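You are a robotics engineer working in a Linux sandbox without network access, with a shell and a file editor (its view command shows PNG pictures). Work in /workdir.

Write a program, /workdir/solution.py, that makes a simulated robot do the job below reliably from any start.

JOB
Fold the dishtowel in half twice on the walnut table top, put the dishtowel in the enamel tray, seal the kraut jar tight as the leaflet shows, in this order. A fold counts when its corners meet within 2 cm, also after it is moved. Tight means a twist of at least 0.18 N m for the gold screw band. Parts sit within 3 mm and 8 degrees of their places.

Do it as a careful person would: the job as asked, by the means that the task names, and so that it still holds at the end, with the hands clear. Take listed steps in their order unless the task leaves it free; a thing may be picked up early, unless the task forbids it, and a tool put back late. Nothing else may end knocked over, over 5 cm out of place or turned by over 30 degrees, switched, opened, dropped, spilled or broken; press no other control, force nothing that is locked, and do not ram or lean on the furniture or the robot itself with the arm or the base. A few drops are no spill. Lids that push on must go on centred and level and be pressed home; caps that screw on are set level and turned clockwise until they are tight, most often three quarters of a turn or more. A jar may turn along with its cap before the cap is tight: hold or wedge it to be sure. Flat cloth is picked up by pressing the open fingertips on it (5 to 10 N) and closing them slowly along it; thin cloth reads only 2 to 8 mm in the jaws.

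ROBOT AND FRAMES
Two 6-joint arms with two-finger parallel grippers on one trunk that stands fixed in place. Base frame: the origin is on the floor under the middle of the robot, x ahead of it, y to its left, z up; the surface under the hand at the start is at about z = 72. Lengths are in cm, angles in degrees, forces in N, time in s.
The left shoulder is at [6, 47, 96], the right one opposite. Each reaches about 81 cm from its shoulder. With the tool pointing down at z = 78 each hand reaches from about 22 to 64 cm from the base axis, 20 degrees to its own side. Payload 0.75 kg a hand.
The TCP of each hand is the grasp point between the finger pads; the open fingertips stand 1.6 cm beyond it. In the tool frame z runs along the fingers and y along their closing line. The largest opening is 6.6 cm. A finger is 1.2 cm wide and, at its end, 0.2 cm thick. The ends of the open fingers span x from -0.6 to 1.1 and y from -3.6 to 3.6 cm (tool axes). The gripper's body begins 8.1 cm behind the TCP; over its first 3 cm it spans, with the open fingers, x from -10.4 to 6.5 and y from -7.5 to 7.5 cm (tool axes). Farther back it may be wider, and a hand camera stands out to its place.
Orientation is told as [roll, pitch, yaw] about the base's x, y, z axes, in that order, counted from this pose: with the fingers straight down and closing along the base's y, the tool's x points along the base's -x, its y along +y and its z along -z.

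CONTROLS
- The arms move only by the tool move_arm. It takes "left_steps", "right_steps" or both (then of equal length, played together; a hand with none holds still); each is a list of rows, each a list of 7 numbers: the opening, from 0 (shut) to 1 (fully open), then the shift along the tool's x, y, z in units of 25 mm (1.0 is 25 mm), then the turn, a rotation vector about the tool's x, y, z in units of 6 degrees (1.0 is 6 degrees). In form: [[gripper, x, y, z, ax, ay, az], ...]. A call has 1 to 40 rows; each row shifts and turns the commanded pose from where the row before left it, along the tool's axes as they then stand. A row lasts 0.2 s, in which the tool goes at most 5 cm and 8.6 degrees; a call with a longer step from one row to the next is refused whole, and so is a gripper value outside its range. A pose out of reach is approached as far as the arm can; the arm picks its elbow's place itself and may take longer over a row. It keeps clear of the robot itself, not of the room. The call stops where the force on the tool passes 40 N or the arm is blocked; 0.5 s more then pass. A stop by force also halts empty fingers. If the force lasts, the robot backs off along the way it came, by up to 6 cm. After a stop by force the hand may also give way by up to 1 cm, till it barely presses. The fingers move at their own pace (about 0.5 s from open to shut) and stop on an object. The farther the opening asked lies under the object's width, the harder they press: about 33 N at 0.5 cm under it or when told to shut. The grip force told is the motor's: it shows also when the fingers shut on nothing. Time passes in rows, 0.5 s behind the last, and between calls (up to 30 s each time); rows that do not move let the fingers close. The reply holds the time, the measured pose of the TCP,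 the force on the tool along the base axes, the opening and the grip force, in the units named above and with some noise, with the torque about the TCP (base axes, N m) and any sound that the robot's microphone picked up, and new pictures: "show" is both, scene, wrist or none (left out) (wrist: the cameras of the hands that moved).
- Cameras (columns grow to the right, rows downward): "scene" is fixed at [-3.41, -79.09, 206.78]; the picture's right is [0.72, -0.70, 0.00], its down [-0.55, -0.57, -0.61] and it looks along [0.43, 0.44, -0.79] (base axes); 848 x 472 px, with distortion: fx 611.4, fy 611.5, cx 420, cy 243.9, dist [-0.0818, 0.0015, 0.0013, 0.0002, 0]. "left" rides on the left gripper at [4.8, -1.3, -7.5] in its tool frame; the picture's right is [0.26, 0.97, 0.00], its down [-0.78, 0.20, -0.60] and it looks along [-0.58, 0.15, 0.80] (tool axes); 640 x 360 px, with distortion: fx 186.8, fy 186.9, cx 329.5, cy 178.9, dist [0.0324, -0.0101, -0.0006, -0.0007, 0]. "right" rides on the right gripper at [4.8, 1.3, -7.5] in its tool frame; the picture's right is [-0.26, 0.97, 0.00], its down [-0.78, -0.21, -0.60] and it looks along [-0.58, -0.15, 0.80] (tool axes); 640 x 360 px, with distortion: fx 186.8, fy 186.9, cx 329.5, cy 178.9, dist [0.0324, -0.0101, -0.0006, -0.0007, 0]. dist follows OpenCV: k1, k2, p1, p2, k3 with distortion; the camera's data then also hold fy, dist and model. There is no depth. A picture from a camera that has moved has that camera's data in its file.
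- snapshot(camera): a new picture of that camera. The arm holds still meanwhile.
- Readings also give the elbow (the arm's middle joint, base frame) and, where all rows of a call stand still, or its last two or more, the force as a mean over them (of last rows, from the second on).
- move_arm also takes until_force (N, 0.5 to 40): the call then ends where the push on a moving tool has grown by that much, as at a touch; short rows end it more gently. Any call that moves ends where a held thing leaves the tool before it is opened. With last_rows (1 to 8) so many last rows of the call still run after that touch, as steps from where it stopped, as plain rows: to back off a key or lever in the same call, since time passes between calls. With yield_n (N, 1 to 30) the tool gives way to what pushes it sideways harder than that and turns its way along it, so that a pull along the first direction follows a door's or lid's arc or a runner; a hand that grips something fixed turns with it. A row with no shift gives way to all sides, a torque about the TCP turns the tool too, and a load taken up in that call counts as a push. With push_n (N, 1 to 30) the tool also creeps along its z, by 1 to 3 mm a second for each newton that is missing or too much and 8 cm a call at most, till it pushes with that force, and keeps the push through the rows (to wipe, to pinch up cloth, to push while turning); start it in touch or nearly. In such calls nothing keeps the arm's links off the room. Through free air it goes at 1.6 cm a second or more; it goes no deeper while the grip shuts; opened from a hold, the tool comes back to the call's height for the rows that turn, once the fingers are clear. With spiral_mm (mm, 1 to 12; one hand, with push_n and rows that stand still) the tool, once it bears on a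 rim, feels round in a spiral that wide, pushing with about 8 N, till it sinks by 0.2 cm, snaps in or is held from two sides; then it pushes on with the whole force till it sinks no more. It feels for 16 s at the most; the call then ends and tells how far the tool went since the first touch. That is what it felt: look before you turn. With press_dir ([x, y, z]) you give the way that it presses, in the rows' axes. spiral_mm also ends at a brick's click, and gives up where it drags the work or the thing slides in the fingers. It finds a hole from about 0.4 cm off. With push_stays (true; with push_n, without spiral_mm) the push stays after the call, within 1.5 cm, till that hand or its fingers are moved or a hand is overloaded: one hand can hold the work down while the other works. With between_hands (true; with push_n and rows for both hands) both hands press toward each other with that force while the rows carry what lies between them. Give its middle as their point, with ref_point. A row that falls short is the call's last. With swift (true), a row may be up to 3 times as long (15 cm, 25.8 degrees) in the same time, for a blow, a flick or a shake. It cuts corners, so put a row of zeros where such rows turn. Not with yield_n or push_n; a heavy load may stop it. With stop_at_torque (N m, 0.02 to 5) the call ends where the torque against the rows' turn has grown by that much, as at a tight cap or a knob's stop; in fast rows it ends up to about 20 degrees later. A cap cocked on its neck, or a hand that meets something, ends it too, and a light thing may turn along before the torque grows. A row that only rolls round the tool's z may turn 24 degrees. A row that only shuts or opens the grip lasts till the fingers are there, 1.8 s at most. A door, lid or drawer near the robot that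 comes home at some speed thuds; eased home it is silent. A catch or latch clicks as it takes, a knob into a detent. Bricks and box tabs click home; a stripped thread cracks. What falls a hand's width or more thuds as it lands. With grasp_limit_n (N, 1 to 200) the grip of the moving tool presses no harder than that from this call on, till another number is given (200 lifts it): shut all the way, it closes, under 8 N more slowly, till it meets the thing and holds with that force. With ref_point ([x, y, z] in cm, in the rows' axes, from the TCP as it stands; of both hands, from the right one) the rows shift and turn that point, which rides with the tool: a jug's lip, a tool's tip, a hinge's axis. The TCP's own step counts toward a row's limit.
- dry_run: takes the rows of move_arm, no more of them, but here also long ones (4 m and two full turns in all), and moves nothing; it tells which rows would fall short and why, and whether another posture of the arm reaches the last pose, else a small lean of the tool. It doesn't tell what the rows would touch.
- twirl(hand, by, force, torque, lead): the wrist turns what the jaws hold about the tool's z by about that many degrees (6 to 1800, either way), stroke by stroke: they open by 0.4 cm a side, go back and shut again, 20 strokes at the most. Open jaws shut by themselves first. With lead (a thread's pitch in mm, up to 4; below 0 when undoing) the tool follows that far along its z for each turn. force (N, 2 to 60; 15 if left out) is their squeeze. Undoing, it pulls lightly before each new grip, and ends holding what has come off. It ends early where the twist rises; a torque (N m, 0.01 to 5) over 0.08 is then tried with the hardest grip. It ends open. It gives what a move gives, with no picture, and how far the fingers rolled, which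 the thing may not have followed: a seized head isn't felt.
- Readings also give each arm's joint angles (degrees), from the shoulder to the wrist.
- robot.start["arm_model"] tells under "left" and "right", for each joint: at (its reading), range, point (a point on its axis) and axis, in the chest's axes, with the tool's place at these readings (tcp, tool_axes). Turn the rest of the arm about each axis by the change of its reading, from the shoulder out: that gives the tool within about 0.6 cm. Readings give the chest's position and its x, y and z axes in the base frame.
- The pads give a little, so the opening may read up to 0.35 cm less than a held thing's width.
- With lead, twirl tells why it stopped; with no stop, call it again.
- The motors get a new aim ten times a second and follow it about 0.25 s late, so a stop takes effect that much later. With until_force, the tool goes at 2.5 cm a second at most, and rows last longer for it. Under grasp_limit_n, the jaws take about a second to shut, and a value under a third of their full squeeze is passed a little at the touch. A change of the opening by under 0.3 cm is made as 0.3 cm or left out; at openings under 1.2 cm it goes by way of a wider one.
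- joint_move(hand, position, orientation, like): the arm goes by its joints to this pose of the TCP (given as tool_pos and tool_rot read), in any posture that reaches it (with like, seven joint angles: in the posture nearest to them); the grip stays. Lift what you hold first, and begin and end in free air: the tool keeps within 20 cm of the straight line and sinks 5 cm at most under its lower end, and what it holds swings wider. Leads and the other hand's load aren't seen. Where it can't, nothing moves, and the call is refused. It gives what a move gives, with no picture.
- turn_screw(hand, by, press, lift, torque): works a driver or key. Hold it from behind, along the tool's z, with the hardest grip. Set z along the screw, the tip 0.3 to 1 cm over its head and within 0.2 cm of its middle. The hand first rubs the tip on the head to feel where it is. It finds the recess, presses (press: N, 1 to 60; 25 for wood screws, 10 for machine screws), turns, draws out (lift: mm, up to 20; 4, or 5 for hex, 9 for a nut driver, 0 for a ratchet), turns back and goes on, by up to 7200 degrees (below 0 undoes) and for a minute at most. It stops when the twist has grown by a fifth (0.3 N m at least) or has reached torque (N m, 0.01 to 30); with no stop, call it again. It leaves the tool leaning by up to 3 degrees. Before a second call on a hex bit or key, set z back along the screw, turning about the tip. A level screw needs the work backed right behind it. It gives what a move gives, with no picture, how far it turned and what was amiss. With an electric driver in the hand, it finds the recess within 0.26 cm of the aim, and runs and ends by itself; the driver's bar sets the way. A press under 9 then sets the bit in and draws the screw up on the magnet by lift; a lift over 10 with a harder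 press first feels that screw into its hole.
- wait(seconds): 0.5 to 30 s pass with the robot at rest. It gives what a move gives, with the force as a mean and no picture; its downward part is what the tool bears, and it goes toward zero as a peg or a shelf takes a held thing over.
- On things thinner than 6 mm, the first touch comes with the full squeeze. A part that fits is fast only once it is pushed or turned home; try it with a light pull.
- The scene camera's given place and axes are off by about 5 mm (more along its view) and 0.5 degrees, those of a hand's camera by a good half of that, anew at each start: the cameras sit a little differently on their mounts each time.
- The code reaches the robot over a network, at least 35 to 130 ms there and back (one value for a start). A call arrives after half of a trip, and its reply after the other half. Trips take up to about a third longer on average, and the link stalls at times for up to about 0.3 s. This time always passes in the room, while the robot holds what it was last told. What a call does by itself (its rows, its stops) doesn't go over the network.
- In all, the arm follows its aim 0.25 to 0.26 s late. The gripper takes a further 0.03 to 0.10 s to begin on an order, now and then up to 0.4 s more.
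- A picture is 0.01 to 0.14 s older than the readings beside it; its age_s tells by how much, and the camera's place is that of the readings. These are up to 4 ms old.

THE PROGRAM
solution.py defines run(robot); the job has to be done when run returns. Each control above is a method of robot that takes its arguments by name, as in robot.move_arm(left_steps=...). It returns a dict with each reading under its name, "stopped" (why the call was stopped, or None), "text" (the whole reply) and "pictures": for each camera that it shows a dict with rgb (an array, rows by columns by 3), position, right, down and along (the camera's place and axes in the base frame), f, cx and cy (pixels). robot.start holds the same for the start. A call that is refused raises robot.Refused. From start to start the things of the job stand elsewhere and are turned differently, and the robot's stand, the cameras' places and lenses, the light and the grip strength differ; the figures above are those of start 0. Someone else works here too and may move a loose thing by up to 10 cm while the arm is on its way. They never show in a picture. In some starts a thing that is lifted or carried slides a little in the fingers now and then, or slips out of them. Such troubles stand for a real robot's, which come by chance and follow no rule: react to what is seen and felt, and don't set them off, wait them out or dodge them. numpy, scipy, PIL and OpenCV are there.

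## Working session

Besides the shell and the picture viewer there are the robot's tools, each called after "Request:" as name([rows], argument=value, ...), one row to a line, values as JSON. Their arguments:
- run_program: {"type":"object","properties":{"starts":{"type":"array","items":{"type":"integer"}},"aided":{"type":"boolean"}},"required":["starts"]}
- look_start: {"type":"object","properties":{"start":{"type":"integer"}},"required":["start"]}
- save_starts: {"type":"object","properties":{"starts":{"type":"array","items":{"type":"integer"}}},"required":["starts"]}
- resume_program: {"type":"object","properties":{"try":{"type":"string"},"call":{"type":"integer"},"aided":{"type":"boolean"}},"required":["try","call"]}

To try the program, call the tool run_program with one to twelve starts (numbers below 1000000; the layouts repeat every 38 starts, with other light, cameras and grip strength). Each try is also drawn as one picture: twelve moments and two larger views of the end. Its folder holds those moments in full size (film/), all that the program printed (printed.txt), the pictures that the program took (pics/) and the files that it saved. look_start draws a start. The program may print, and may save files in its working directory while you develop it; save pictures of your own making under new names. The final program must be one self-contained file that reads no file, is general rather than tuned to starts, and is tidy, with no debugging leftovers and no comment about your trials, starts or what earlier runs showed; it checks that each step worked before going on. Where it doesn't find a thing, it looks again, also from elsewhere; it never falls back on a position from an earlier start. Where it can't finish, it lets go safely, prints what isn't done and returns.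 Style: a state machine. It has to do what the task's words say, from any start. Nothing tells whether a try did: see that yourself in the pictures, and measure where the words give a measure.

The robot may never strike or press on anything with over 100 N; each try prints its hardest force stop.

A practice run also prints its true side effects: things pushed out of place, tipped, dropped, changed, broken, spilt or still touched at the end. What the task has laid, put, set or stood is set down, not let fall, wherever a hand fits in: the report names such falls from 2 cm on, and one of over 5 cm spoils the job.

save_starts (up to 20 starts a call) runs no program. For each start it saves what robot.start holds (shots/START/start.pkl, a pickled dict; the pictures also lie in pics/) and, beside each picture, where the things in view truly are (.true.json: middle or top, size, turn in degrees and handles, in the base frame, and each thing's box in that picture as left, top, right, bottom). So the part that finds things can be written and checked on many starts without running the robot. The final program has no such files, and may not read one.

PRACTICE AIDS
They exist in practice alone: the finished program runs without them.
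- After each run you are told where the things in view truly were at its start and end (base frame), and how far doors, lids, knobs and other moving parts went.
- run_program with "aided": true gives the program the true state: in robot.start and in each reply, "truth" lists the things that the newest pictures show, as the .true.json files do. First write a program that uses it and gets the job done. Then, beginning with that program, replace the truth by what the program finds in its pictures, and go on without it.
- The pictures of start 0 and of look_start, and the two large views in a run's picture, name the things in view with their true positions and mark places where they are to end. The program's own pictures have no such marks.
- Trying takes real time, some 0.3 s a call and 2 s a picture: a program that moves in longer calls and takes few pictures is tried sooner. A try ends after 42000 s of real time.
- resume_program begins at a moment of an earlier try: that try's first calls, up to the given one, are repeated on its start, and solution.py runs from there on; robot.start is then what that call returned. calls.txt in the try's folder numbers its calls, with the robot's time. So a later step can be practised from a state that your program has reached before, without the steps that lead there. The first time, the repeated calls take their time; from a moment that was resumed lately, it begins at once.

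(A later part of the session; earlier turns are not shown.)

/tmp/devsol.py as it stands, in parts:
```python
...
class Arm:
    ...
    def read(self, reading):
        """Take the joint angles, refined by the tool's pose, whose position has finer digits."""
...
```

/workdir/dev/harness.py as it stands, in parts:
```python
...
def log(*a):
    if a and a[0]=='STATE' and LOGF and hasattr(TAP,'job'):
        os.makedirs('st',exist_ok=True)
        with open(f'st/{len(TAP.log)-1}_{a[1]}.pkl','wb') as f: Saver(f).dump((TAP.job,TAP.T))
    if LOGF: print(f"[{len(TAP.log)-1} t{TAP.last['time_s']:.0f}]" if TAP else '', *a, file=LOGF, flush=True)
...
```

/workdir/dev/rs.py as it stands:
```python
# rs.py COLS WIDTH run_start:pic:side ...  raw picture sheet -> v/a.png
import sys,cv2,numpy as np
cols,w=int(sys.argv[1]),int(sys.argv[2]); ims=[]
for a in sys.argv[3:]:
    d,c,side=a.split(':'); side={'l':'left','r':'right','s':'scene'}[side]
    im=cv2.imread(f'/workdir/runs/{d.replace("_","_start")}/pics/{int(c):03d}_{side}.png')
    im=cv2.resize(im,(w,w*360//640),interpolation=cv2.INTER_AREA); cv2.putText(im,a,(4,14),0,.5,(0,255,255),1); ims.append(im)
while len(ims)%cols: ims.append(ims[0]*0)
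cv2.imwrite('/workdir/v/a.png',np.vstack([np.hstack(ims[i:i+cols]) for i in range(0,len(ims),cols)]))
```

View /workdir/v/a.png

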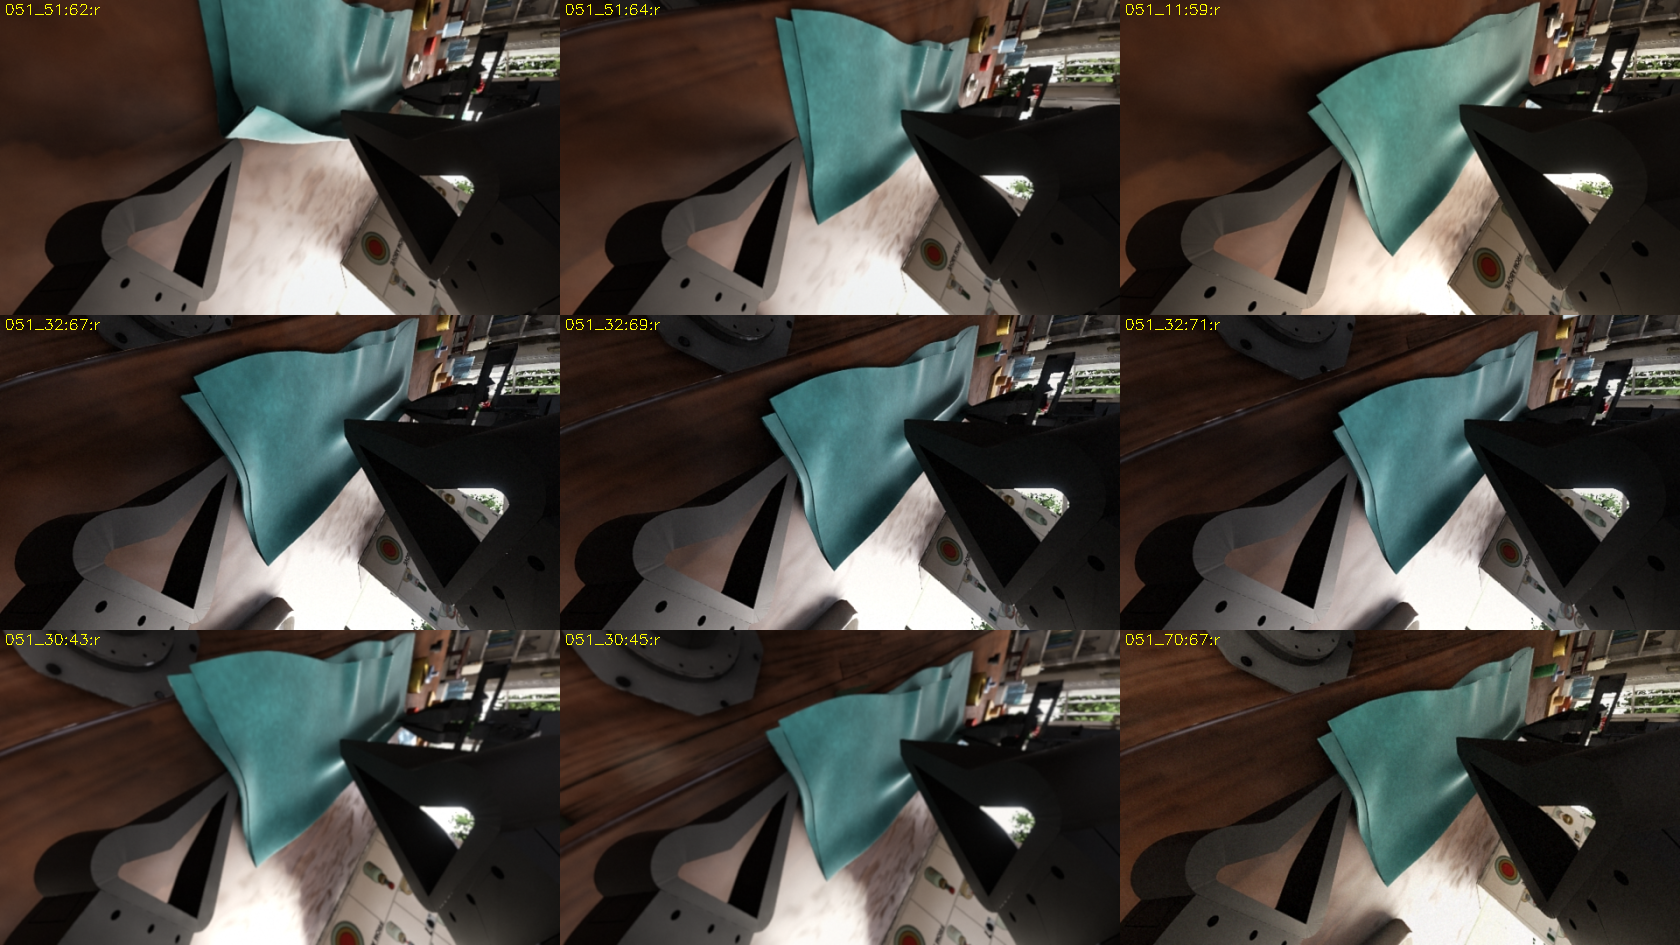

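```bash
cd /workdir && OMP_NUM_THREADS=1 python3 dev/fa.py 035 036 037 038 039 041 043 045 2>&1 | cut -c1-200 | awk '{print}' | sed -e 's/laid L.*grip R/gR/' -e 's/lerr.*| pk L/pkL/' | tr -d "'" | head -70
```

```text
035 0   gR [0.8 0.2] cor [-1.4, 4.9] pkL [1.6 0.2] R [-0.2  0. ] flap [-0.1 -0. ] 1.6 | end [-0.6  0. ] 1.5
035 1   gR [0.6 0.1] cor [-1.7, 4.6] pkL [1.4 0.4] R [-0.1 -0.1] flap [0.8 0. ] 1.5 | end [-0.2  0. ] 1.2
035 2   gR [1.  0.5] cor [-1.2, 5.4] pkL [1.4 0.6] R [-0.5  0.4] flap [ 0.2 -0.1] 1.6 | end [ 0.  -0.2] 1.4
035 3   gR [0.7 0.2] cor [-1.5, 4.7] pkL [1.6 0.2] R [-0.1  0.2] flap [ 0.4 -0.2] 1.6 | end [-0.6  0.2] 1.3
035 4   gR [0.5 0.2] cor [-1.3, 4.7] pkL [1.6 0.2] R [-0.1  0.3] flap [ 0.2 -0. ] 1.6 | end [-0.6  0.6] 1.5
035 5   gR [0.9 0.5] cor [-1.1, 4.6] pkL [ 2. -0.] R [-0.3  0.5] flap [-0.  -2.4] 3.1 | end [-1.  -2.6] 3.5
035 7   gR [1.  0.1] cor [-1.5, 5.] pkL [1.4 0.6] R [-0.4  0.1] flap [ 0.1 -0.2] 1.4 | end [-0.4  0.2] 1.3
035 8   gR [0.8 0.5] cor [-1.3, 5.] pkL [1.8 0. ] R [-0.3  0.5] flap [-0.  -0.4] 1.7 | end [-0.9 -0.4] 1.7
035 11  gR [0.5 0.4] cor [-0.8, 4.9] pkL [1.6 0.4] R [-0.1  0.3] flap [-0.2 -0.2] 1.6 | end [-1.4  0.5] 2.2
035 14  gR [ 1.3 -0.1] cor [-1.4, 5.3] pkL [1.4 0.2] R [-0.4  0. ] flap [ 0.4 -0.2] 1.4 | end [-0.  -0.2] 1.2
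035 44  gR [0.4 0.5] cor [-0.8, 4.8] pkL [1.6 0.4] R [-0.1  0.4] flap [-0.   0.1] 1.7 | end [-0.8  0.4] 1.5
036 11  gR [0.6 0.4] cor [-1.4, 4.6] pkL [1.6 0.2] R [-0.4  0.6] flap [0.  0.3] 1.5 | end [-1.   0.4] 1.7
036 12  gR [0.8 0.4] cor [-1.1, 5.3] pkL [1.6 0.2] R [-0.3  0.2] flap [-0.   0.3] 1.5 | end [-0.8  0.3] 1.5
036 15  gR [0.5 0.2] cor [-1.5, 4.3] pkL [1.4 0.2] R [-0.3  0.2] flap [0.4 0.2] 1.3 | end [-0.4  0.4] 1.2
036 17  gR [0.8 0.6] cor [-0.6, 4.7] pkL [1.8 0. ] R [-0.3  0.4] flap [-0.8  0. ] 1.8 | end [-2.4  0.8] 3.5
036 26  gR [0.5 0.2] cor [-1., 5.4] pkL [1.6 0.4] R [-0.3  0.2] flap [0.2 0.2] 1.6 | end [-0.3  0.3] 1.3
036 29  gR [0.4 0.5] cor [-1.3, 4.5] pkL [1.6 0.4] R [-0.1  0.4] flap [-0.   0.1] 1.6 | end [-0.4  0.3] 1.3
036 37  gR [0.5 0.4] cor [-0.9, 4.5] pkL [1.6 0.2] R [-0.   0.1] flap [ 0. -0.] 1.5 | end [-0.9 -0. ] 1.6
036 39  gR [0.7 0. ] cor [-1.7, 4.7] pkL [1.  0.6] R [-0.3  0. ] flap [0.2 0.4] 1.3 | end [-0.4  0.9] 1.5
041 0   gR [0.7 0.2] cor [-1.4, 4.7] pkL [1.4 0.4] R [-0.2  0.2] flap [-0.1  0.2] 1.4 | end [-0.2  0.2] 1.4
041 1   gR [0.6 0.3] cor [-1.3, 4.4] pkL [1.4 0.2] R [-0.3  0.4] flap [0.8 0.3] 1.7 | end [0.  0.8] 1.3
041 2   gR [0.7 0.8] cor [-0.6, 4.9] pkL [1.6 0.4] R [-0.2  0.6] flap [ 0.5 -0.4] 1.6 | end [ 0.1 -0.2] 1.4
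041 3   gR [0.3 0.3] cor [-1., 4.9] pkL [1.6 0. ] R [0.  0.4] flap [ 1.3 -0.8] 2.3 | end [ 0.3 -0.4] 1.1
041 4   gR [0.4 1. ] cor [-0.8, 5.1] pkL [ 2.  -0.2] R [-0.2  0.9] flap [ 0.2 -0.8] 2.1 | end [-0.2 -0.6] 1.6
041 5   gR [0.5 0.6] cor [-1.4, 4.4] pkL [1.6 0.2] R [-0.4  0.5] flap [0.  0.4] 1.6 | end [-0.3  0.2] 1.5
041 7   gR [0.6 0.3] cor [-1.2, 4.9] pkL [1.6 0. ] R [-0.2  0.3] flap [ 0.1 -0. ] 1.5 | end [-0.  -0.1] 1.6
041 8   gR [0.  0.1] cor [-0.2, 5.1] pkL [8. 6.] R [0.2 0.1] flap [1.4 3. ] 10.1 | end [-3.4  2.4] 5.8
041 11  gR [0.7 0.8] cor [-1.2, 4.4] pkL [1.6 0.2] R [-0.3  0.7] flap [-0.   0.2] 1.6 | end [-0.2  0.2] 1.1
041 14  gR [0.8 0.4] cor [-0.7, 4.9] pkL [1.4 0.2] R [-0.3  0.2] flap [-0.2  0.3] 1.4 | end [-0.6  0.1] 1.2
041 15  gR [0.5 0.3] cor [-1.5, 4.6] pkL [1.4 0.4] R [-0.2  0.3] flap [0.  0.6] 1.5 | end [-0.6  0.9] 1.7
041 29  gR [0.4 0.5] cor [-0.4, 5.1] pkL [1.6 0.4] R [0.  0.5] flap [-0.3 -0.2] 1.6 | end [-0.3 -0.2] 1.2
043 0   gR [0.9 0. ] cor [-1.7, 4.9] pkL [3.2 2.2] R [-0.3  0.1] flap [0.6 0.4] 3.9 | end [-0.4 -0.2] 1.1
043 2   gR [0.2 0.4] cor [-0.7, 4.8] pkL [1.2 0.6] R [0.  0.5] flap [ 0.2 -0.2] 1.3 | end [-0.  0.] 1.2
043 3   gR [0.7 0.4] cor [-1.5, 4.6] pkL [1.2 0.4] R [-0.1  0.1] flap [ 0.6 -0.4] 1.4 | end [-0. -0.] 0.9
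043 4   gR [0.9 0.1] cor [-1.8, 4.7] pkL [1.2 0.4] R [-0.3  0. ] flap [0.2 0.2] 1.3 | end [-0.1  0.3] 1.2
043 5   gR [0.8 0.4] cor [-1.4, 5.] pkL [1.6 0.2] R [-0.5  0.5] flap [ 0.6 -0. ] 1.7 | end [0.1 0. ] 1.5
043 8   gR [0.4 0.1] cor [-1.4, 4.7] pkL [1.4 0.2] R [-0.1  0. ] flap [ 0.4 -0.3] 1.4 | end [-0.1 -0.4] 1.2
043 9   gR [0.8 0.5] cor [-1.3, 5.2] pkL [1.8 0.2] R [-0.5  0.4] flap [0.6 0.4] 1.7 | end [0.2 0.7] 1.8
043 10  gR [0.5 0.3] cor [-1.5, 4.9] pkL [1.2 0.4] R [-0.1  0.2] flap [0.4 0.3] 1.3 | end [0.1 0.6] 1.4
043 18  gR [ 0.7 -0.2] cor [-1.4, 4.5] pkL [1.2 0.2] R [-0.1  0. ] flap [ 0.2 -0.1] 1.2 | end [ 0.2 -0.2] 1.2
043 22  gR [0.5 0.3] cor [-1.2, 4.7] pkL [5.8 5.8] R [-0.1  0.3] flap [1.2 2.8] 8.2 | end [-0.8  1. ] 2.1
045 0   gR [0.9 0.2] cor [-1.5, 4.6] pkL [1.4 0. ] R [-0.4  0.3] flap [ 0.  -0.4] 1.3 | end [ 0.2 -0.2] 1.2
045 3   gR [0.7 0.4] cor [-1.5, 4.4] pkL [ 1.4 -0. ] R [-0.2  0.1] flap [ 0.9 -0.2] 1.8 | end [0.2 0.1] 1.3
045 4   gR [0.6 0.4] cor [-1.4, 4.9] pkL [1.8 0.2] R [-0.3  0.5] flap [ 0.2 -0. ] 1.8 | end [-0.1  0.3] 1.9
045 5   gR [1.  0.5] cor [-1.2, 5.1] pkL [1.6 0. ] R [-0.7  0.6] flap [ 0.4 -0.3] 1.6 | end [-0.1 -0.2] 1.4
045 6   gR [0.7 0.4] cor [-1.4, 4.9] pkL [1.4 0.2] R [-0.4  0.5] flap [0.1 0.6] 1.4 | end [-0.   0.6] 1.2
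045 8   gR [0.8 0.4] cor [-0.9, 4.7] pkL [1.6 0.4] R [-0.5  0.2] flap [-0.  -0.2] 1.6 | end [ 0.2 -0.2] 0.9
045 9   gR [0.6 0.3] cor [-1.4, 4.6] pkL [1.4 0.2] R [-0.4  0.4] flap [ 0.3 -0.2] 1.5 | end [ 0.2 -0.2] 1.3
045 14  gR [1.3 0.6] cor [-1.7, 5.1] pkL [ 1.6 -0. ] R [-0.6  0.6] flap [ 0.7 -0.1] 1.9 | end [0.6 0.2] 1.8
045 20  gR [1.2 0.1] cor [-0.4, 4.8] pkL [1.4 0.4] R [-0.1 -0.1] flap [-0.6 -0.2] 1.5 | end [-0.6  0. ] 1.3
045 22  gR [ 1.  29.8] cor [-1.4, 4.4] pkL [ 1.6 29.6] R [ 1.7 29.8] flap [-40.2   1. ] 50.8 | end [-39.4  -8.4] 50.8
045 29  gR [0.7 0.4] cor [-1.1, 4.8] pkL [ 1.6 -0. ] R [-0.5  0.4] flap [-0.  0.] 1.6 | end [0.  0.2] 1.6
045 34  gR [0.7 0.3] cor [-1.7, 4.5] pkL [1.2 0.2] R [-0.2  0. ] flap [ 0.4 -0.5] 1.3 | end [ 0.1 -0.2] 0.9
```

```bash
cd /workdir && for s in 30 32 51 69; do echo $s: $(ls runs/046_start$s/pics | grep right.png | sed -n 16,26p | cut -c1-3 | tr '\n' ' '); done; diff <(sed -n '/def take_end/,/def find_packet/p' dev/sol_046.py) <(sed -n '/def take_end/,/def find_packet/p' src/h_towel.py)
```

```text
30: 035 044 050 058 060 073 077 090 132 167 183
32: 062 069 075 082 084 096 100 113 173 180
51: 058 068 074 081 083 095 099 112 153 188 204
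69: 044 054 060 067 070 082 086 099 141 149 181
7,8c7,8
<         while (seen := self.corner_inset()) > 5.4 and inset > 1.5:
<             inset -= seen - 4.5
---
>         while (seen := self.corner_inset()) > OVERHANG + 0.7 and inset > 0:
>             inset -= seen - OVERHANG
10a11
>         note(self, 'slid') #DEV
19a21
>         note(self, 'gripped') #DEV
39a42
>         note(self, 'dragged'); true_left(self, corner, strip.heading) #DEV
43a47
>         log('landing', target, heading, self.landing_roll(target + DEPTH * along, heading)) #DEV
50a55
>         note(self, 'swung') #DEV
51a57
>         note(self, 'landed', rig.look(arm)) #DEV
60,168d65
<     def take_end(self):
<         self.folder.get_under()
<         self.folder.take_end()
<         return self.fold_again
< 
<     def take_end_again(self):
<         self.free_hand(self.rig.right)
<         self.folder.get_under_again()
<         self.folder.take_end()
<         return self.fold_again
< 
<     def fold_again(self):
<         self.folder.turn_over()
<         return self.check_packet
< 
<     def check_packet(self):
<         if self.rig.right.opening < JAWS or self.rig.right.pose[0][2] < TABLE + 5:
<             self.free_hand(self.rig.right)
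<         packet = self.folder.find_packet()
<         if abs(packet.length - LENGTH / 2) < 2.5 and abs(packet.breadth - BREADTH) < 2.5:
<             self.done(1)
<         return self.check_tray if self.folder.in_tray() else self.stage_packet
< 
<     def stage_packet(self):
<         self.folder.bring_beside_tray()
<         return self.lay_in_tray
< 
<     def lay_in_tray(self):
<         self.folder.scoop()
<         self.folder.drag_in()
<         return self.check_tray
< 
<     def check_tray(self):
<         self.folder.find_packet(0.4)
<         if self.folder.in_tray():
<             self.done(2)
<         self.handler.park(self.rig.right)
<         return self.place_jar
< 
<     # The jar
< 
<     def place_jar(self):
<         self.handler.set_aside()
<         self.handler.move_jar()
<         return self.locate_jar
< 
<     def locate_jar(self):
<         self.sealer.locate()
<         return self.fetch
< 
<     def fetch(self):
<         self.afresh = False
<         self.sealer.fetch()
<         return self.line_up
< 
<     def line_up(self):
<         self.sealer.line_up(self.afresh)
<         return self.insert
< 
<     def insert(self):
<         self.sealer.insert()
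<         if self.sealer.part == "band":
<             return self.screw
<         self.sealer.let_go()
<         return self.finish
< 
<     def regain_part(self):
<         """Lift the part for a new try, or find out where it has gone."""
<         if self.handler.load and self.handler.holds():
<             self.sealer.back_off()
<             self.afresh = True
<             return self.line_up
<         self.handler.set_aside()
<         return self.fetch if self.sealer.part in self.scene.bodies else self.finish
< 
<     def screw(self):
<         return self.finish if self.sealer.screw() else self.screw
< 
<     def leave_band(self):
<         if self.handler.load:
<             self.sealer.let_go()
<         return self.screw
< 
<     def finish(self):
<         self.sealer.finish()
<         if len(self.sealer.stack) < len(SHAPES):
<             return self.fetch
<         self.done(3)
<         return self.withdraw
< 
<     def redo_part(self):
<         """Go on screwing a band that is on the jar; take any other part anew."""
<         return self.screw if self.sealer.part == "band" and "band" in self.scene.bodies else self.fetch
< 
<     # The end
< 
<     def withdraw(self):
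<         for arm in self.rig.arms:
<             self.handler.park(arm)
< 
<     def give_up(self):
<         with contextlib.suppress(Trouble):
<             self.handler.set_aside()
<         for arm in self.rig.arms:
<             self.free_hand(arm)
< 
< 
< def run(robot):
<     Job(robot).run()
```

```bash
cd /workdir && for s in 30 32 51 69; do echo $s: $(ls runs/046_start$s/pics | grep right.png | sed -n 14,16p | cut -c1-3 | tr '\n' ' '); done; python3 dev/rs.py 4 420 046_30:35:r 046_30:44:r 046_30:50:r 046_30:77:r 046_32:62:r 046_32:69:r 046_32:75:r 046_32:100:r 046_51:58:r 046_51:68:r 046_51:74:r 046_51:99:r 046_69:44:r 046_69:54:r 046_69:60:r 046_69:86:r
```

```text
30: 017 018 035
32: 017 018 062
51: 017 018 058
69: 017 018 044
```

View /workdir/v/a.png

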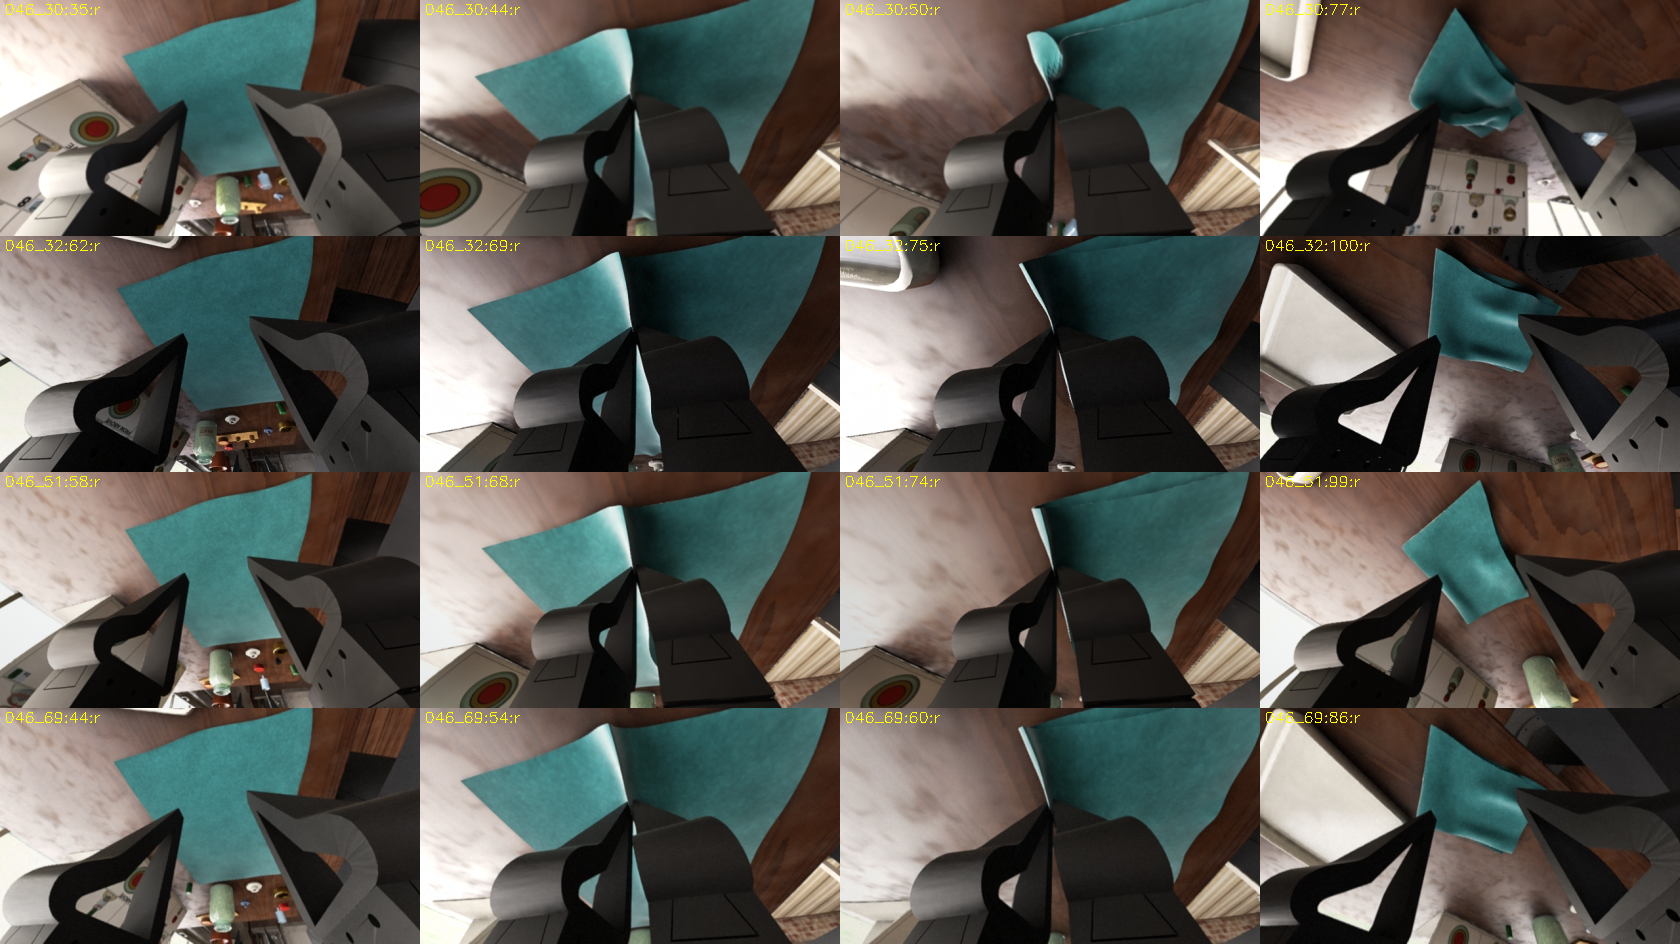

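```bash
cd /workdir && python3 dev/rs.py 4 420 046_30:58:r 046_30:60:r 046_30:73:r 046_30:90:r 046_32:82:r 046_32:84:r 046_32:96:r 046_32:113:r 046_51:81:r 046_51:83:r 046_51:95:r 046_51:112:r 046_69:67:r 046_69:70:r 046_69:82:r 046_69:99:r
```

```text
(no output)
```

View /workdir/v/a.png

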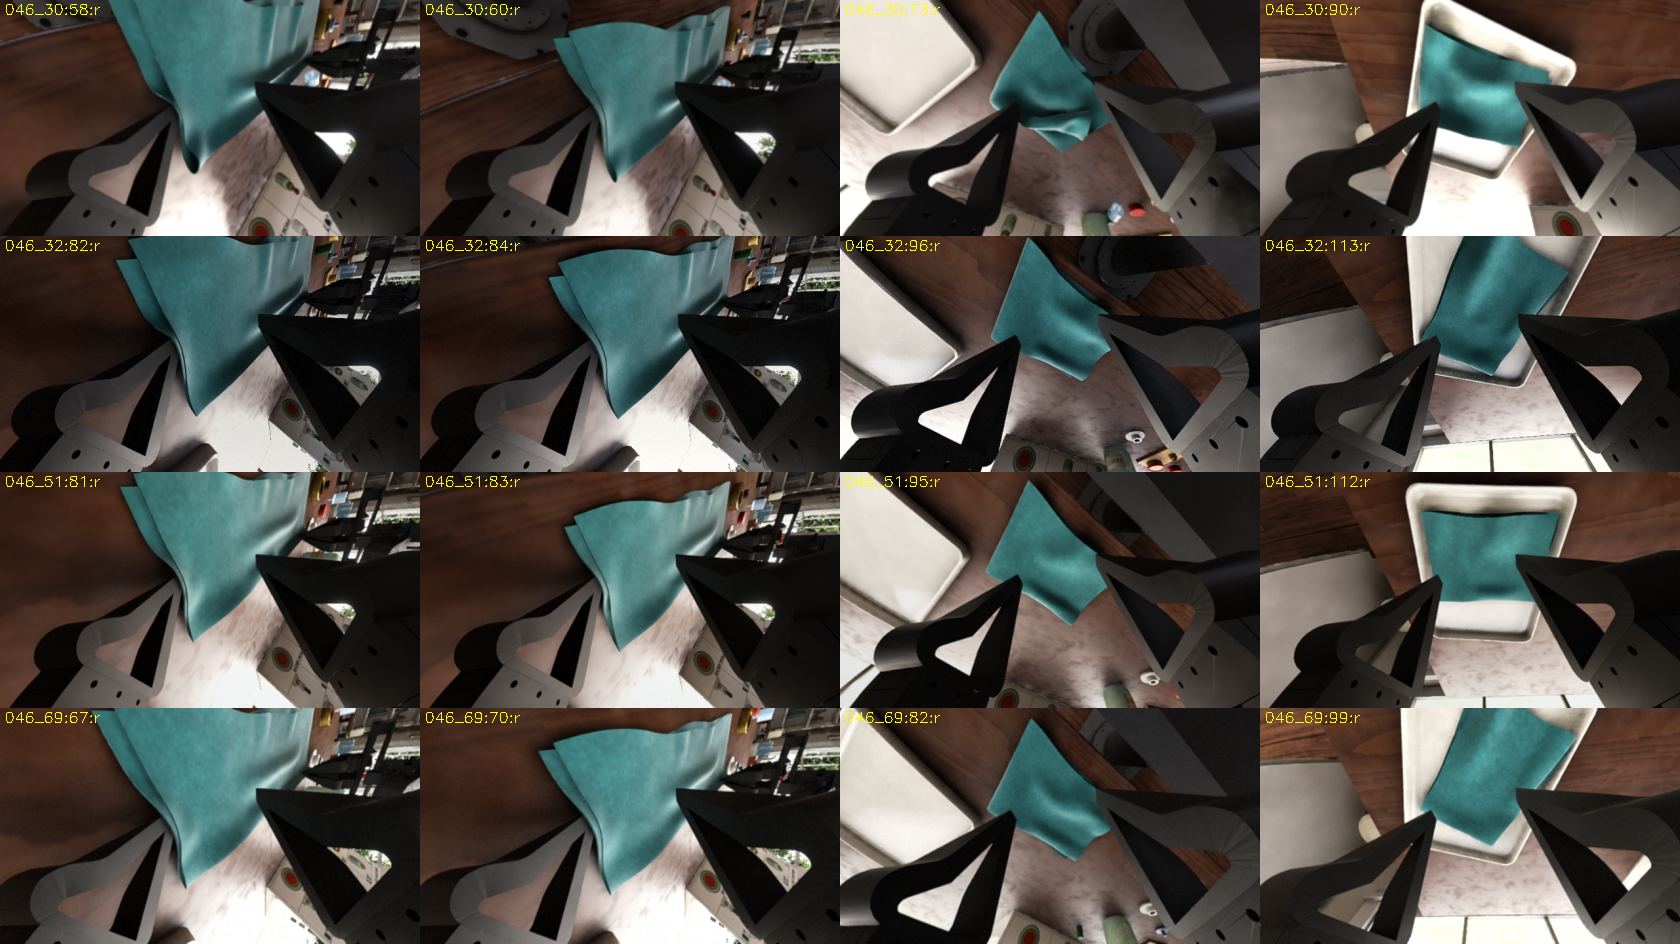

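```bash
cd /workdir && grep -n -i "pin" dev/old_h_towel_032.py | grep -v -i pinch | head; grep -n -i "pin" dev/old_h_towel_034.py | grep -v -i pinch | head; sed -n '/def take_end/,/def left_end/p' dev/old_h_towel_034.py | cut -c1-170; grep -n "PATHS" -A7 dev/old_h_towel_034.py dev/y1.py | head -30 | cut -c1-220
cat > /tmp/a.py <<'E'
import sys,glob,re,numpy as np
for run in '035 036 041 043 045 047 051'.split():
  for d in sorted(glob.glob('/workdir/runs/%s_start*'%run),key=lambda d:int(d.split('start')[1].split('_')[0])):
    try: T=open(d+'/log.txt').read()
    except Exception: continue
    def g(tag): return [x for x in re.findall(r'\] '+tag+r' (.*)',T) if tag not in('packet','gripped','laid') or 'c0' in x]
    def cs(s): return np.array(re.findall(r'\(([-+\d.]+),([-+\d.]+)',s),float)
    if not g('slid') or not g('laid'): continue
    la,sl=cs(g('laid')[-1]),cs(g('slid')[0])
    print(run,d.split('start')[1].ljust(3),g('roll')[0],'c2',la[2],'c1',la[3],'br',g('breadths')[-1],'d',(sl[2]-la[2]).round(1),len(g('corner')),g('corner')[0])
E
python3 /tmp/a.py | tr -s ' '
```

```text
278:    def pin(self):
289:                log('pin', along, tilt) #DEV
298:        pin = self.pin()
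299:        note(self, 'pinned') #DEV
341:        rig.move({self.left: [pin[2], pin[1], pin[0]]}, speed=10, free=False)
390:        views += [self.look_down(self.right, corner, 14, 35, packet.heading - spin) for spin in (90, 130)]
355:        views += [self.look_down(self.right, corner, 14, 35, packet.heading - spin) for spin in (90, 130)]
    def take_end(self):
        """Work the finger that is under the crease round to the strip's end, and grip there."""
        rig, left, right, strip = self.rig, self.left, self.right, self.patch

        def way(inset, depth, swung, opening=JAWS):
            point = strip.at(depth - LENGTH / 2, BREADTH / 2 - inset)
            return self.rolled_way(above(point, 0.4), strip.heading - swung, SLIDE_ROLL, 0, opening)

        rig.move({right: [way(13.3, PINCH - 0.35, 0, 0)]}, speed=8, free=False)
        rig.move({right: [way(13.3, PINCH - 0.35, 0)]}, speed=6, free=False, still=2, may_stop=True)
        log('roll', round(angle(right.goal[1][:, 2], -UP))) #DEV
        first, second = PATHS[PATH]
        rig.move({right: [way(13.3 - on, depth, swung) for depth, on, swung in first]}, speed=5, free=False)
        note(self, 'before', [rig.look(right)]) #DEV
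        rig.move({right: [way(13.3 - on, depth, swung) for depth, on, swung in second]}, speed=7, free=False)
        note(self, 'spun', [rig.look(right)]) #DEV
        rig.move({right: [way(INSET + 1, second[-1][0], 90), way(INSET, DEPTH, 90)]}, speed=5, free=False)
        note(self, 'slid', [rig.look(right)]) #DEV
        rig.move({right: [way(INSET, DEPTH, 90, JAWS * share) for share in (0.66, 0.33, 0)]},
                 speed=3, free=False, still=3, may_stop=True)
        if rig.stopped:
            rig.grip([right], 0, 0)
        rig.grip([left], 1.5, 3)
        rig.move({left: [raised(left.goal, 1.5), eased(left, raised(left.goal, 4)), eased(left, (*raised(left.goal, 8), JAWS))]}, speed=10)
        note(self, 'gripped', rig.look(right)) #DEV
        if right.width < 0.15:
            raise Trouble("the strip's end is not in the fingers")

    def left_end(self, views, guess):
dev/old_h_towel_034.py:13:PATHS = [([(1.8, 0, 5)], [(1.8, 0, 35), (1.8, 0.3, 55), (1.8, 0.9, 72), (1.8, 2.3, 85)]),
dev/old_h_towel_034.py-14-         ([(2.2, 1.2, 5)], [(2, 1.6, 30), (1.8, 2.2, 55), (1.8, 3, 75), (1.8, 4, 87)]),
dev/old_h_towel_034.py-15-         ([(8, 1, 0), (2.4, 2.6, 5)], [(2.2, 2.9, 30), (2, 3.3, 55), (1.8, 4, 75), (1.8, 4.8, 87)]),
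dev/old_h_towel_034.py-16-         ([(9, 1, 0), (4, 2.2, 0), (8, 3.2, 0), (3.2, 4.2, 5)], [(3, 4.4, 40), (2.2, 4.8, 70), (1.8, 5.2, 87)]),
dev/old_h_towel_034.py-17-         ([(1.2, 1.2, 10)], [(1.2, 1.6, 30), (1.2, 2.2, 55), (1.3, 3, 75), (1.4, 4, 87)])]
dev/old_h_towel_034.py-18-
dev/old_h_towel_034.py-19-
dev/old_h_towel_034.py-20-def level(v):
--
dev/old_h_towel_034.py:294:        first, second = PATHS[PATH]
dev/old_h_towel_034.py-295-        rig.move({right: [way(13.3 - on, depth, swung) for depth, on, swung in first]}, speed=5, free=False)
dev/old_h_towel_034.py-296-        note(self, 'before', [rig.look(right)]) #DEV
dev/old_h_towel_034.py-297-        rig.move({right: [way(13.3 - on, depth, swung) for depth, on, swung in second]}, speed=7, free=False)
dev/old_h_towel_034.py-298-        note(self, 'spun', [rig.look(right)]) #DEV
dev/old_h_towel_034.py-299-        rig.move({right: [way(INSET + 1, second[-1][0], 90), way(INSET, DEPTH, 90)]}, speed=5, free=False)
dev/old_h_towel_034.py-300-        note(self, 'slid', [rig.look(right)]) #DEV
dev/old_h_towel_034.py-301-        rig.move({right: [way(INSET, DEPTH, 90, JAWS * share) for share in (0.66, 0.33, 0)]},Traceback (most recent call last):
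  File "/tmp/a.py", line 10, in <module>
    print(run,d.split('start')[1].ljust(3),g('roll')[0],'c2',la[2],'c1',la[3],'br',g('breadths')[-1],'d',(sl[2]-la[2]).round(1),len(g('corner')),g('corner')[0])
                                                                                   ~~~~~~~~~~~~~^^^^
IndexError: list index out of range
```

```bash
cd /workdir && sed -i "s/g('breadths')\[-1\]/(g('breadths') or [''])[-1]/; s/if not g('slid') or not g('laid'): continue/if not g('gripped') or not g('laid') or not g('corner'): continue/; s/cs(g('slid')\[0\])/cs((g('slid') or g('gripped'))[0])/" /tmp/a.py && python3 /tmp/a.py | tr -s ' ' | tr -d '[]' | awk '{printf "%s%s", $0, (NR%2?" || ":"\n")}'; sed -n 278,300p dev/old_h_towel_032.py | cut -c1-170
```

```text
035 0 41 c2 -19.8 6.7 c1 -19. 6.8 br d 0.7 0.3 1 -1.4 4.9 || 035 1 46 c2 -19.8 6.5 c1 -19.1 6.6 br d 0.5 0.  1 -1.7 4.6
035 2 46 c2 -19.9 5.6 c1 -19. 6.1 br d 1. 1.4 1 -1.2 5.4 || 035 3 34 c2 -20.2 6.3 c1 -19.4 6.5 br d 0.8 0.3 1 -1.5 4.7
035 4 46 c2 -19.6 6.7 c1 -19.1 6.7 br d 0.4 0.  1 -1.3 4.7 || 035 5 46 c2 -19.6 5.8 c1 -18.5 6.6 br d 1.1 1.1 3 -0.9 6.2
035 7 46 c2 -19.7 6.9 c1 -18.8 7.  br d 0.5 0.2 1 -1.5 5.  || 035 8 46 c2 -20.3 6.5 c1 -19.2 7.3 br d 1.1 0.8 1 -1.3 5. 
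035 11 46 c2 -19.6 6.6 c1 -18.9 7.1 br d 0.4 0.2 1 -0.8 4.9 || 035 14 32 c2 -19.6 6.7 c1 -18.9 6.7 br d 0.7 0.3 1 -1.4 5.3
035 44 46 c2 -19.7 5.9 c1 -18.8 6.6 br d 0.7 0.2 1 -0.8 4.8 || 036 11 46 c2 -19.9 6.4 c1 -18.9 7.1 br d 0.7 0.3 1 -1.4 4.6
036 12 39 c2 -19.5 5.8 c1 -18.5 6.4 br d 0.9 1.  1 -1.1 5.3 || 036 15 46 c2 -20.3 7.  c1 -19.5 7.1 br d  0.8 -0.1 1 -1.5 4.3
036 17 46 c2 -20.5 6.  c1 -19.3 7.2 br d 2.1 2.6 2 -0.5 5.5 || 036 26 46 c2 -19.7 6.2 c1 -19. 6.7 br d 1.6 1.5 1 -1. 5.4
036 29 41 c2 -19.5 6.7 c1 -18.6 7.1 br d 0.6 0.3 1 -1.3 4.5 || 036 37 34 c2 -19.1 6.9 c1 -18.4 7.1 br d 0.5 0.2 1 -0.9 4.5
036 39 46 c2 -19.8 6.5 c1 -18.9 6.6 br d 0.6 0.  1 -1.7 4.7 || 041 0 39 c2 -19.7 6.8 c1 -18.9 6.9 br d 0.6 0.2 1 -1.4 4.7
041 1 46 c2 -19.9 6.3 c1 -19.1 6.5 br d 0.9 0.2 1 -1.3 4.4 || 041 2 46 c2 -19.9 5.6 c1 -18.9 6.3 br d 1. 0.6 1 -0.6 4.9
041 3 32 c2 -19.5 6.5 c1 -19.1 6.8 br d 0.4 0.1 1 -1. 4.9 || 041 4 44 c2 -20. 5.3 c1 -19. 6.7 br d 0.9 1.2 1 -0.8 5.1
041 5 46 c2 -19.6 5.7 c1 -18.6 6.4 br d 0.9 0.3 1 -1.4 4.4 || 041 7 46 c2 -20.1 6.2 c1 -19.3 6.6 br d 1.1 0.9 1 -1.2 4.9
041 8 46 c2 -18.9 7.4 c1 -18.6 7.5 br d 0.9 0.  1 -0.2 5.1 || 041 11 46 c2 -19.7 6.5 c1 -18.8 7.1 br d 0.6 0.3 1 -1.2 4.4
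041 14 32 c2 -20.1 5.9 c1 -18.8 6.9 br d 2.2 2.7 2 -0.8 6.5 || 041 15 41 c2 -20.2 7.  c1 -19.5 7.2 br d 0.8 0.1 1 -1.5 4.6
041 29 39 c2 -19. 6.5 c1 -18.4 7.1 br d 0.6 0.6 1 -0.4 5.1 || 043 0 39 c2 -20. 6.6 c1 -19.2 6.7 br 12.65 13.17 d 0.5 0.2 1 -1.7 4.9
043 2 46 c2 -19.7 5.3 c1 -19. 5.9 br 12.6 13.1 d 0.8 0.7 1 -0.7 4.8 || 043 3 32 c2 -20.2 6.3 c1 -19.3 6.4 br 12.4 13.33 d 0.5 0.1 1 -1.5 4.6
043 4 44 c2 -20.1 6.6 c1 -19.2 6.7 br 12.82 13.23 d 0.6 0.2 1 -1.8 4.7 || 043 5 46 c2 -19.6 5.7 c1 -18.6 6.4 br 12.94 13.52 d 1.1 1.1 1 -1.4 5. 
043 8 46 c2 -20. 7.3 c1 -19.3 7.3 br 12.57 13.53 d  0.4 -0.1 1 -1.4 4.7 || 043 9 46 c2 -19.7 6.1 c1 -18.7 6.8 br 12.82 13.14 d 1.1 1.3 1 -1.3 5.2
043 10 46 c2 -19.9 5.9 c1 -19.1 6.5 br 12.7 12.95 d 0.7 0.6 1 -1.5 4.9 || 043 18 32 c2 -19.8 6.5 c1 -19. 6.5 br 12.98 13.37 d 0.7 0.5 1 -1.4 4.5
043 20 9 c2 -20.4 6.6 c1 -19.6 6.9 br 12.68 13.05 d 0.6 0.5 1 -1.4 4.7 || 043 22 34 c2 -19.5 6.7 c1 -18.8 7.  br 13.35 13.21 d 0.8 0.2 1 -1.2 4.7
045 0 39 c2 -19.9 6.7 c1 -18.9 6.8 br 12.62 13.12 d 0.7 0.1 1 -1.5 4.6 || 045 3 32 c2 -20.1 6.3 c1 -19. 6.7 br 12.23 13.32 d 0.6 0.1 1 -1.5 4.4
045 4 44 c2 -19.9 6.1 c1 -18.9 6.8 br 12.87 13.28 d 1. 1. 1 -1.4 4.9 || 045 5 46 c2 -19.7 5.8 c1 -18.4 6.6 br 12.93 13.36 d 1.2 1.1 1 -1.2 5.1
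045 6 46 c2 -19.6 6.6 c1 -18.5 7.1 br 12.87 13.34 d 0.8 0.4 1 -1.4 4.9 || 045 8 46 c2 -20.4 6.6 c1 -19.3 7.3 br 12.49 13.37 d 1.9 2.2 2 -1. 5.8
045 9 46 c2 -19.9 6.2 c1 -18.7 7.  br 12.64 13.21 d 1.2 1.3 2 -1.5 5.5 || 045 14 32 c2 -20.3 6.1 c1 -18.7 7.  br 12.52 12.87 d 1.1 0.9 1 -1.7 5.1
045 20 25 c2 -20. 6.8 c1 -18.9 6.9 br 12.73 13.02 d 1.6 2.2 2 -0.5 6.5 || 045 22 34 c2 -22.2 -27.  c1 -21.2 2.8 br 12.03 13.29 d 0. 0. 1 -1.4 4.4
045 29 39 c2 -19.5 6.6 c1 -18.3 7.4 br 12.61 13.11 d 0.8 0.7 1 -1.1 4.8 || 045 34 46 c2 -20.4 6.9 c1 -19.4 7.  br 12.88 13.29 d 0.8 0.1 1 -1.7 4.5
047 24 34 c2 -19.7 6.2 c1 -18.5 6.4 br 12.24 13.03 d 0.5 0.  1 -1.7 4.9 || 047 30 39 c2 -19.4 6.8 c1 -18.3 7.1 br 12.74 13.41 d  0.4 -0.2 1 -1.6 4.8
047 32 46 c2 -20.3 6.2 c1 -19.2 6.6 br 12.6 13.16 d 1. 0.5 1 -1.4 4.4 || 047 49 46 c2 -20.1 6.6 c1 -19. 7.1 br 12.66 13.08 d 0.6 0.3 1 -1.6 4.5
047 51 46 c2 -19.8 6.4 c1 -18.5 6.7 br 12.15 12.66 d 0.8 0.3 1 -1.4 4.1 || 047 68 39 c2 -19.8 6.2 c1 -18.7 6.6 br 12.93 13.34 d 1. 0.3 1 -1.2 3. 
047 69 46 c2 -19.8 5.6 c1 -18.8 6.2 br 12.57 13.18 d 1.3 1.8 2 -1. 5.5 || 047 70 46 c2 -20.3 5.8 c1 -18.8 7.1 br 12.7 12.85 d 2.1 2.6 2 -0.8 4.3
047 89 46 c2 -20.1 6.6 c1 -19.1 7.1 br 12.4 12.91 d 0.8 0.1 1 -1.1 2.6 || 047 107 46 c2 -19.8 5.8 c1 -18.7 6.4 br 12.61 13.21 d 1.4 1.1 2 -1.1 4. 
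051 11 46 c2 -20. 6.5 c1 -18.9 6.9 br 12.81 13.09 d 0.8 0.2 1 -1.2 3.  || 051 12 39 c2 -19.5 5.9 c1 -18.6 6.4 br 12.51 13.15 d 1.2 1.1 2 -0.7 4.1
051 24 34 c2 -19.7 6.4 c1 -18.6 6.6 br 12.4 13.11 d 0.7 0.  1 -1.2 3.2 || 051 30 39 c2 -19.5 6.8 c1 -18.2 7.3 br 12.58 13.19 d 2. 2.4 2 -0.8 5.6
051 32 46 c2 -20.6 5.6 c1 -19.1 6.9 br 12.57 13.04 d 2.2 2.4 3 -1. 4. || 051 36 46 c2 -19.8 6.9 c1 -18.8 7.2 br 12.29 13.25 d 0.8 0.1 1 -1.1 3.2
051 49 46 c2 -19.9 6.6 c1 -18.9 7.1 br 12.66 12.95 d 0.8 0.3 1 -1.2 3.2 || 051 69 46 c2 -20. 5.6 c1 -18.9 6.3 br 12.56 13.04 d 1.9 2.5 2 -0.8 4.6
051 70 46 c2 -20.3 6.2 c1 -18.8 7.2 br 12.81 13.05 d 1.9 1.8 2 -0.8 3.9 || 051 71 37 c2 -19.8 6.4 c1 -18.7 6.7 br 12.53 13.34 d 1.3 1.2 2 -0.9 3.8
051 107 46 c2 -20. 5.1 c1 -18.7 6.2 br 12.47 13.04 d 2.1 2.8 2 -0.9 4.7 ||     def pin(self):
        """The left hand lets go of the crease and holds the strip down near its middle."""
        rig, arm, strip = self.rig, self.left, self.patch
        rig.grip([arm], 1.5, 3)
        rig.move({arm: [raised(arm.goal, 1.5), eased(arm, raised(arm.goal, 4)), eased(arm, (*raised(arm.goal, 8), JAWS))]}, speed=10)
        self.handler.plan_for(arm)
        for along in range(-4, 15, 2):
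            point = strip.at(along, 0.5)
            tilt = next((tilt for tilt in range(6, 40, 4) if self.fits(arm, tip_way(above(point, 0.3), strip.heading - 180, 0, tilt, JAWS))), None)
            if tilt:
                ways = [eased(arm, tip_way(above(point, height), strip.heading - 180, 0, tilt, JAWS)) for height in (8, 3, 0.3)]
                log('pin', along, tilt) #DEV
                view, = rig.move_and_look({arm: ways[:1]})
                rig.move({arm: ways[1:] + [pressing(ways[2], 8)]}, speed=6, free=False, may_stop=True)
                return ways
        raise Trouble("there is no room to hold the strip down")

    def take_end(self):
        """Slide the finger that is under the crease round to the middle of the strip's end, and grip there."""
        rig, arm = self.rig, self.right
        pin = self.pin()
        note(self, 'pinned') #DEV
        strip = self.patch
```

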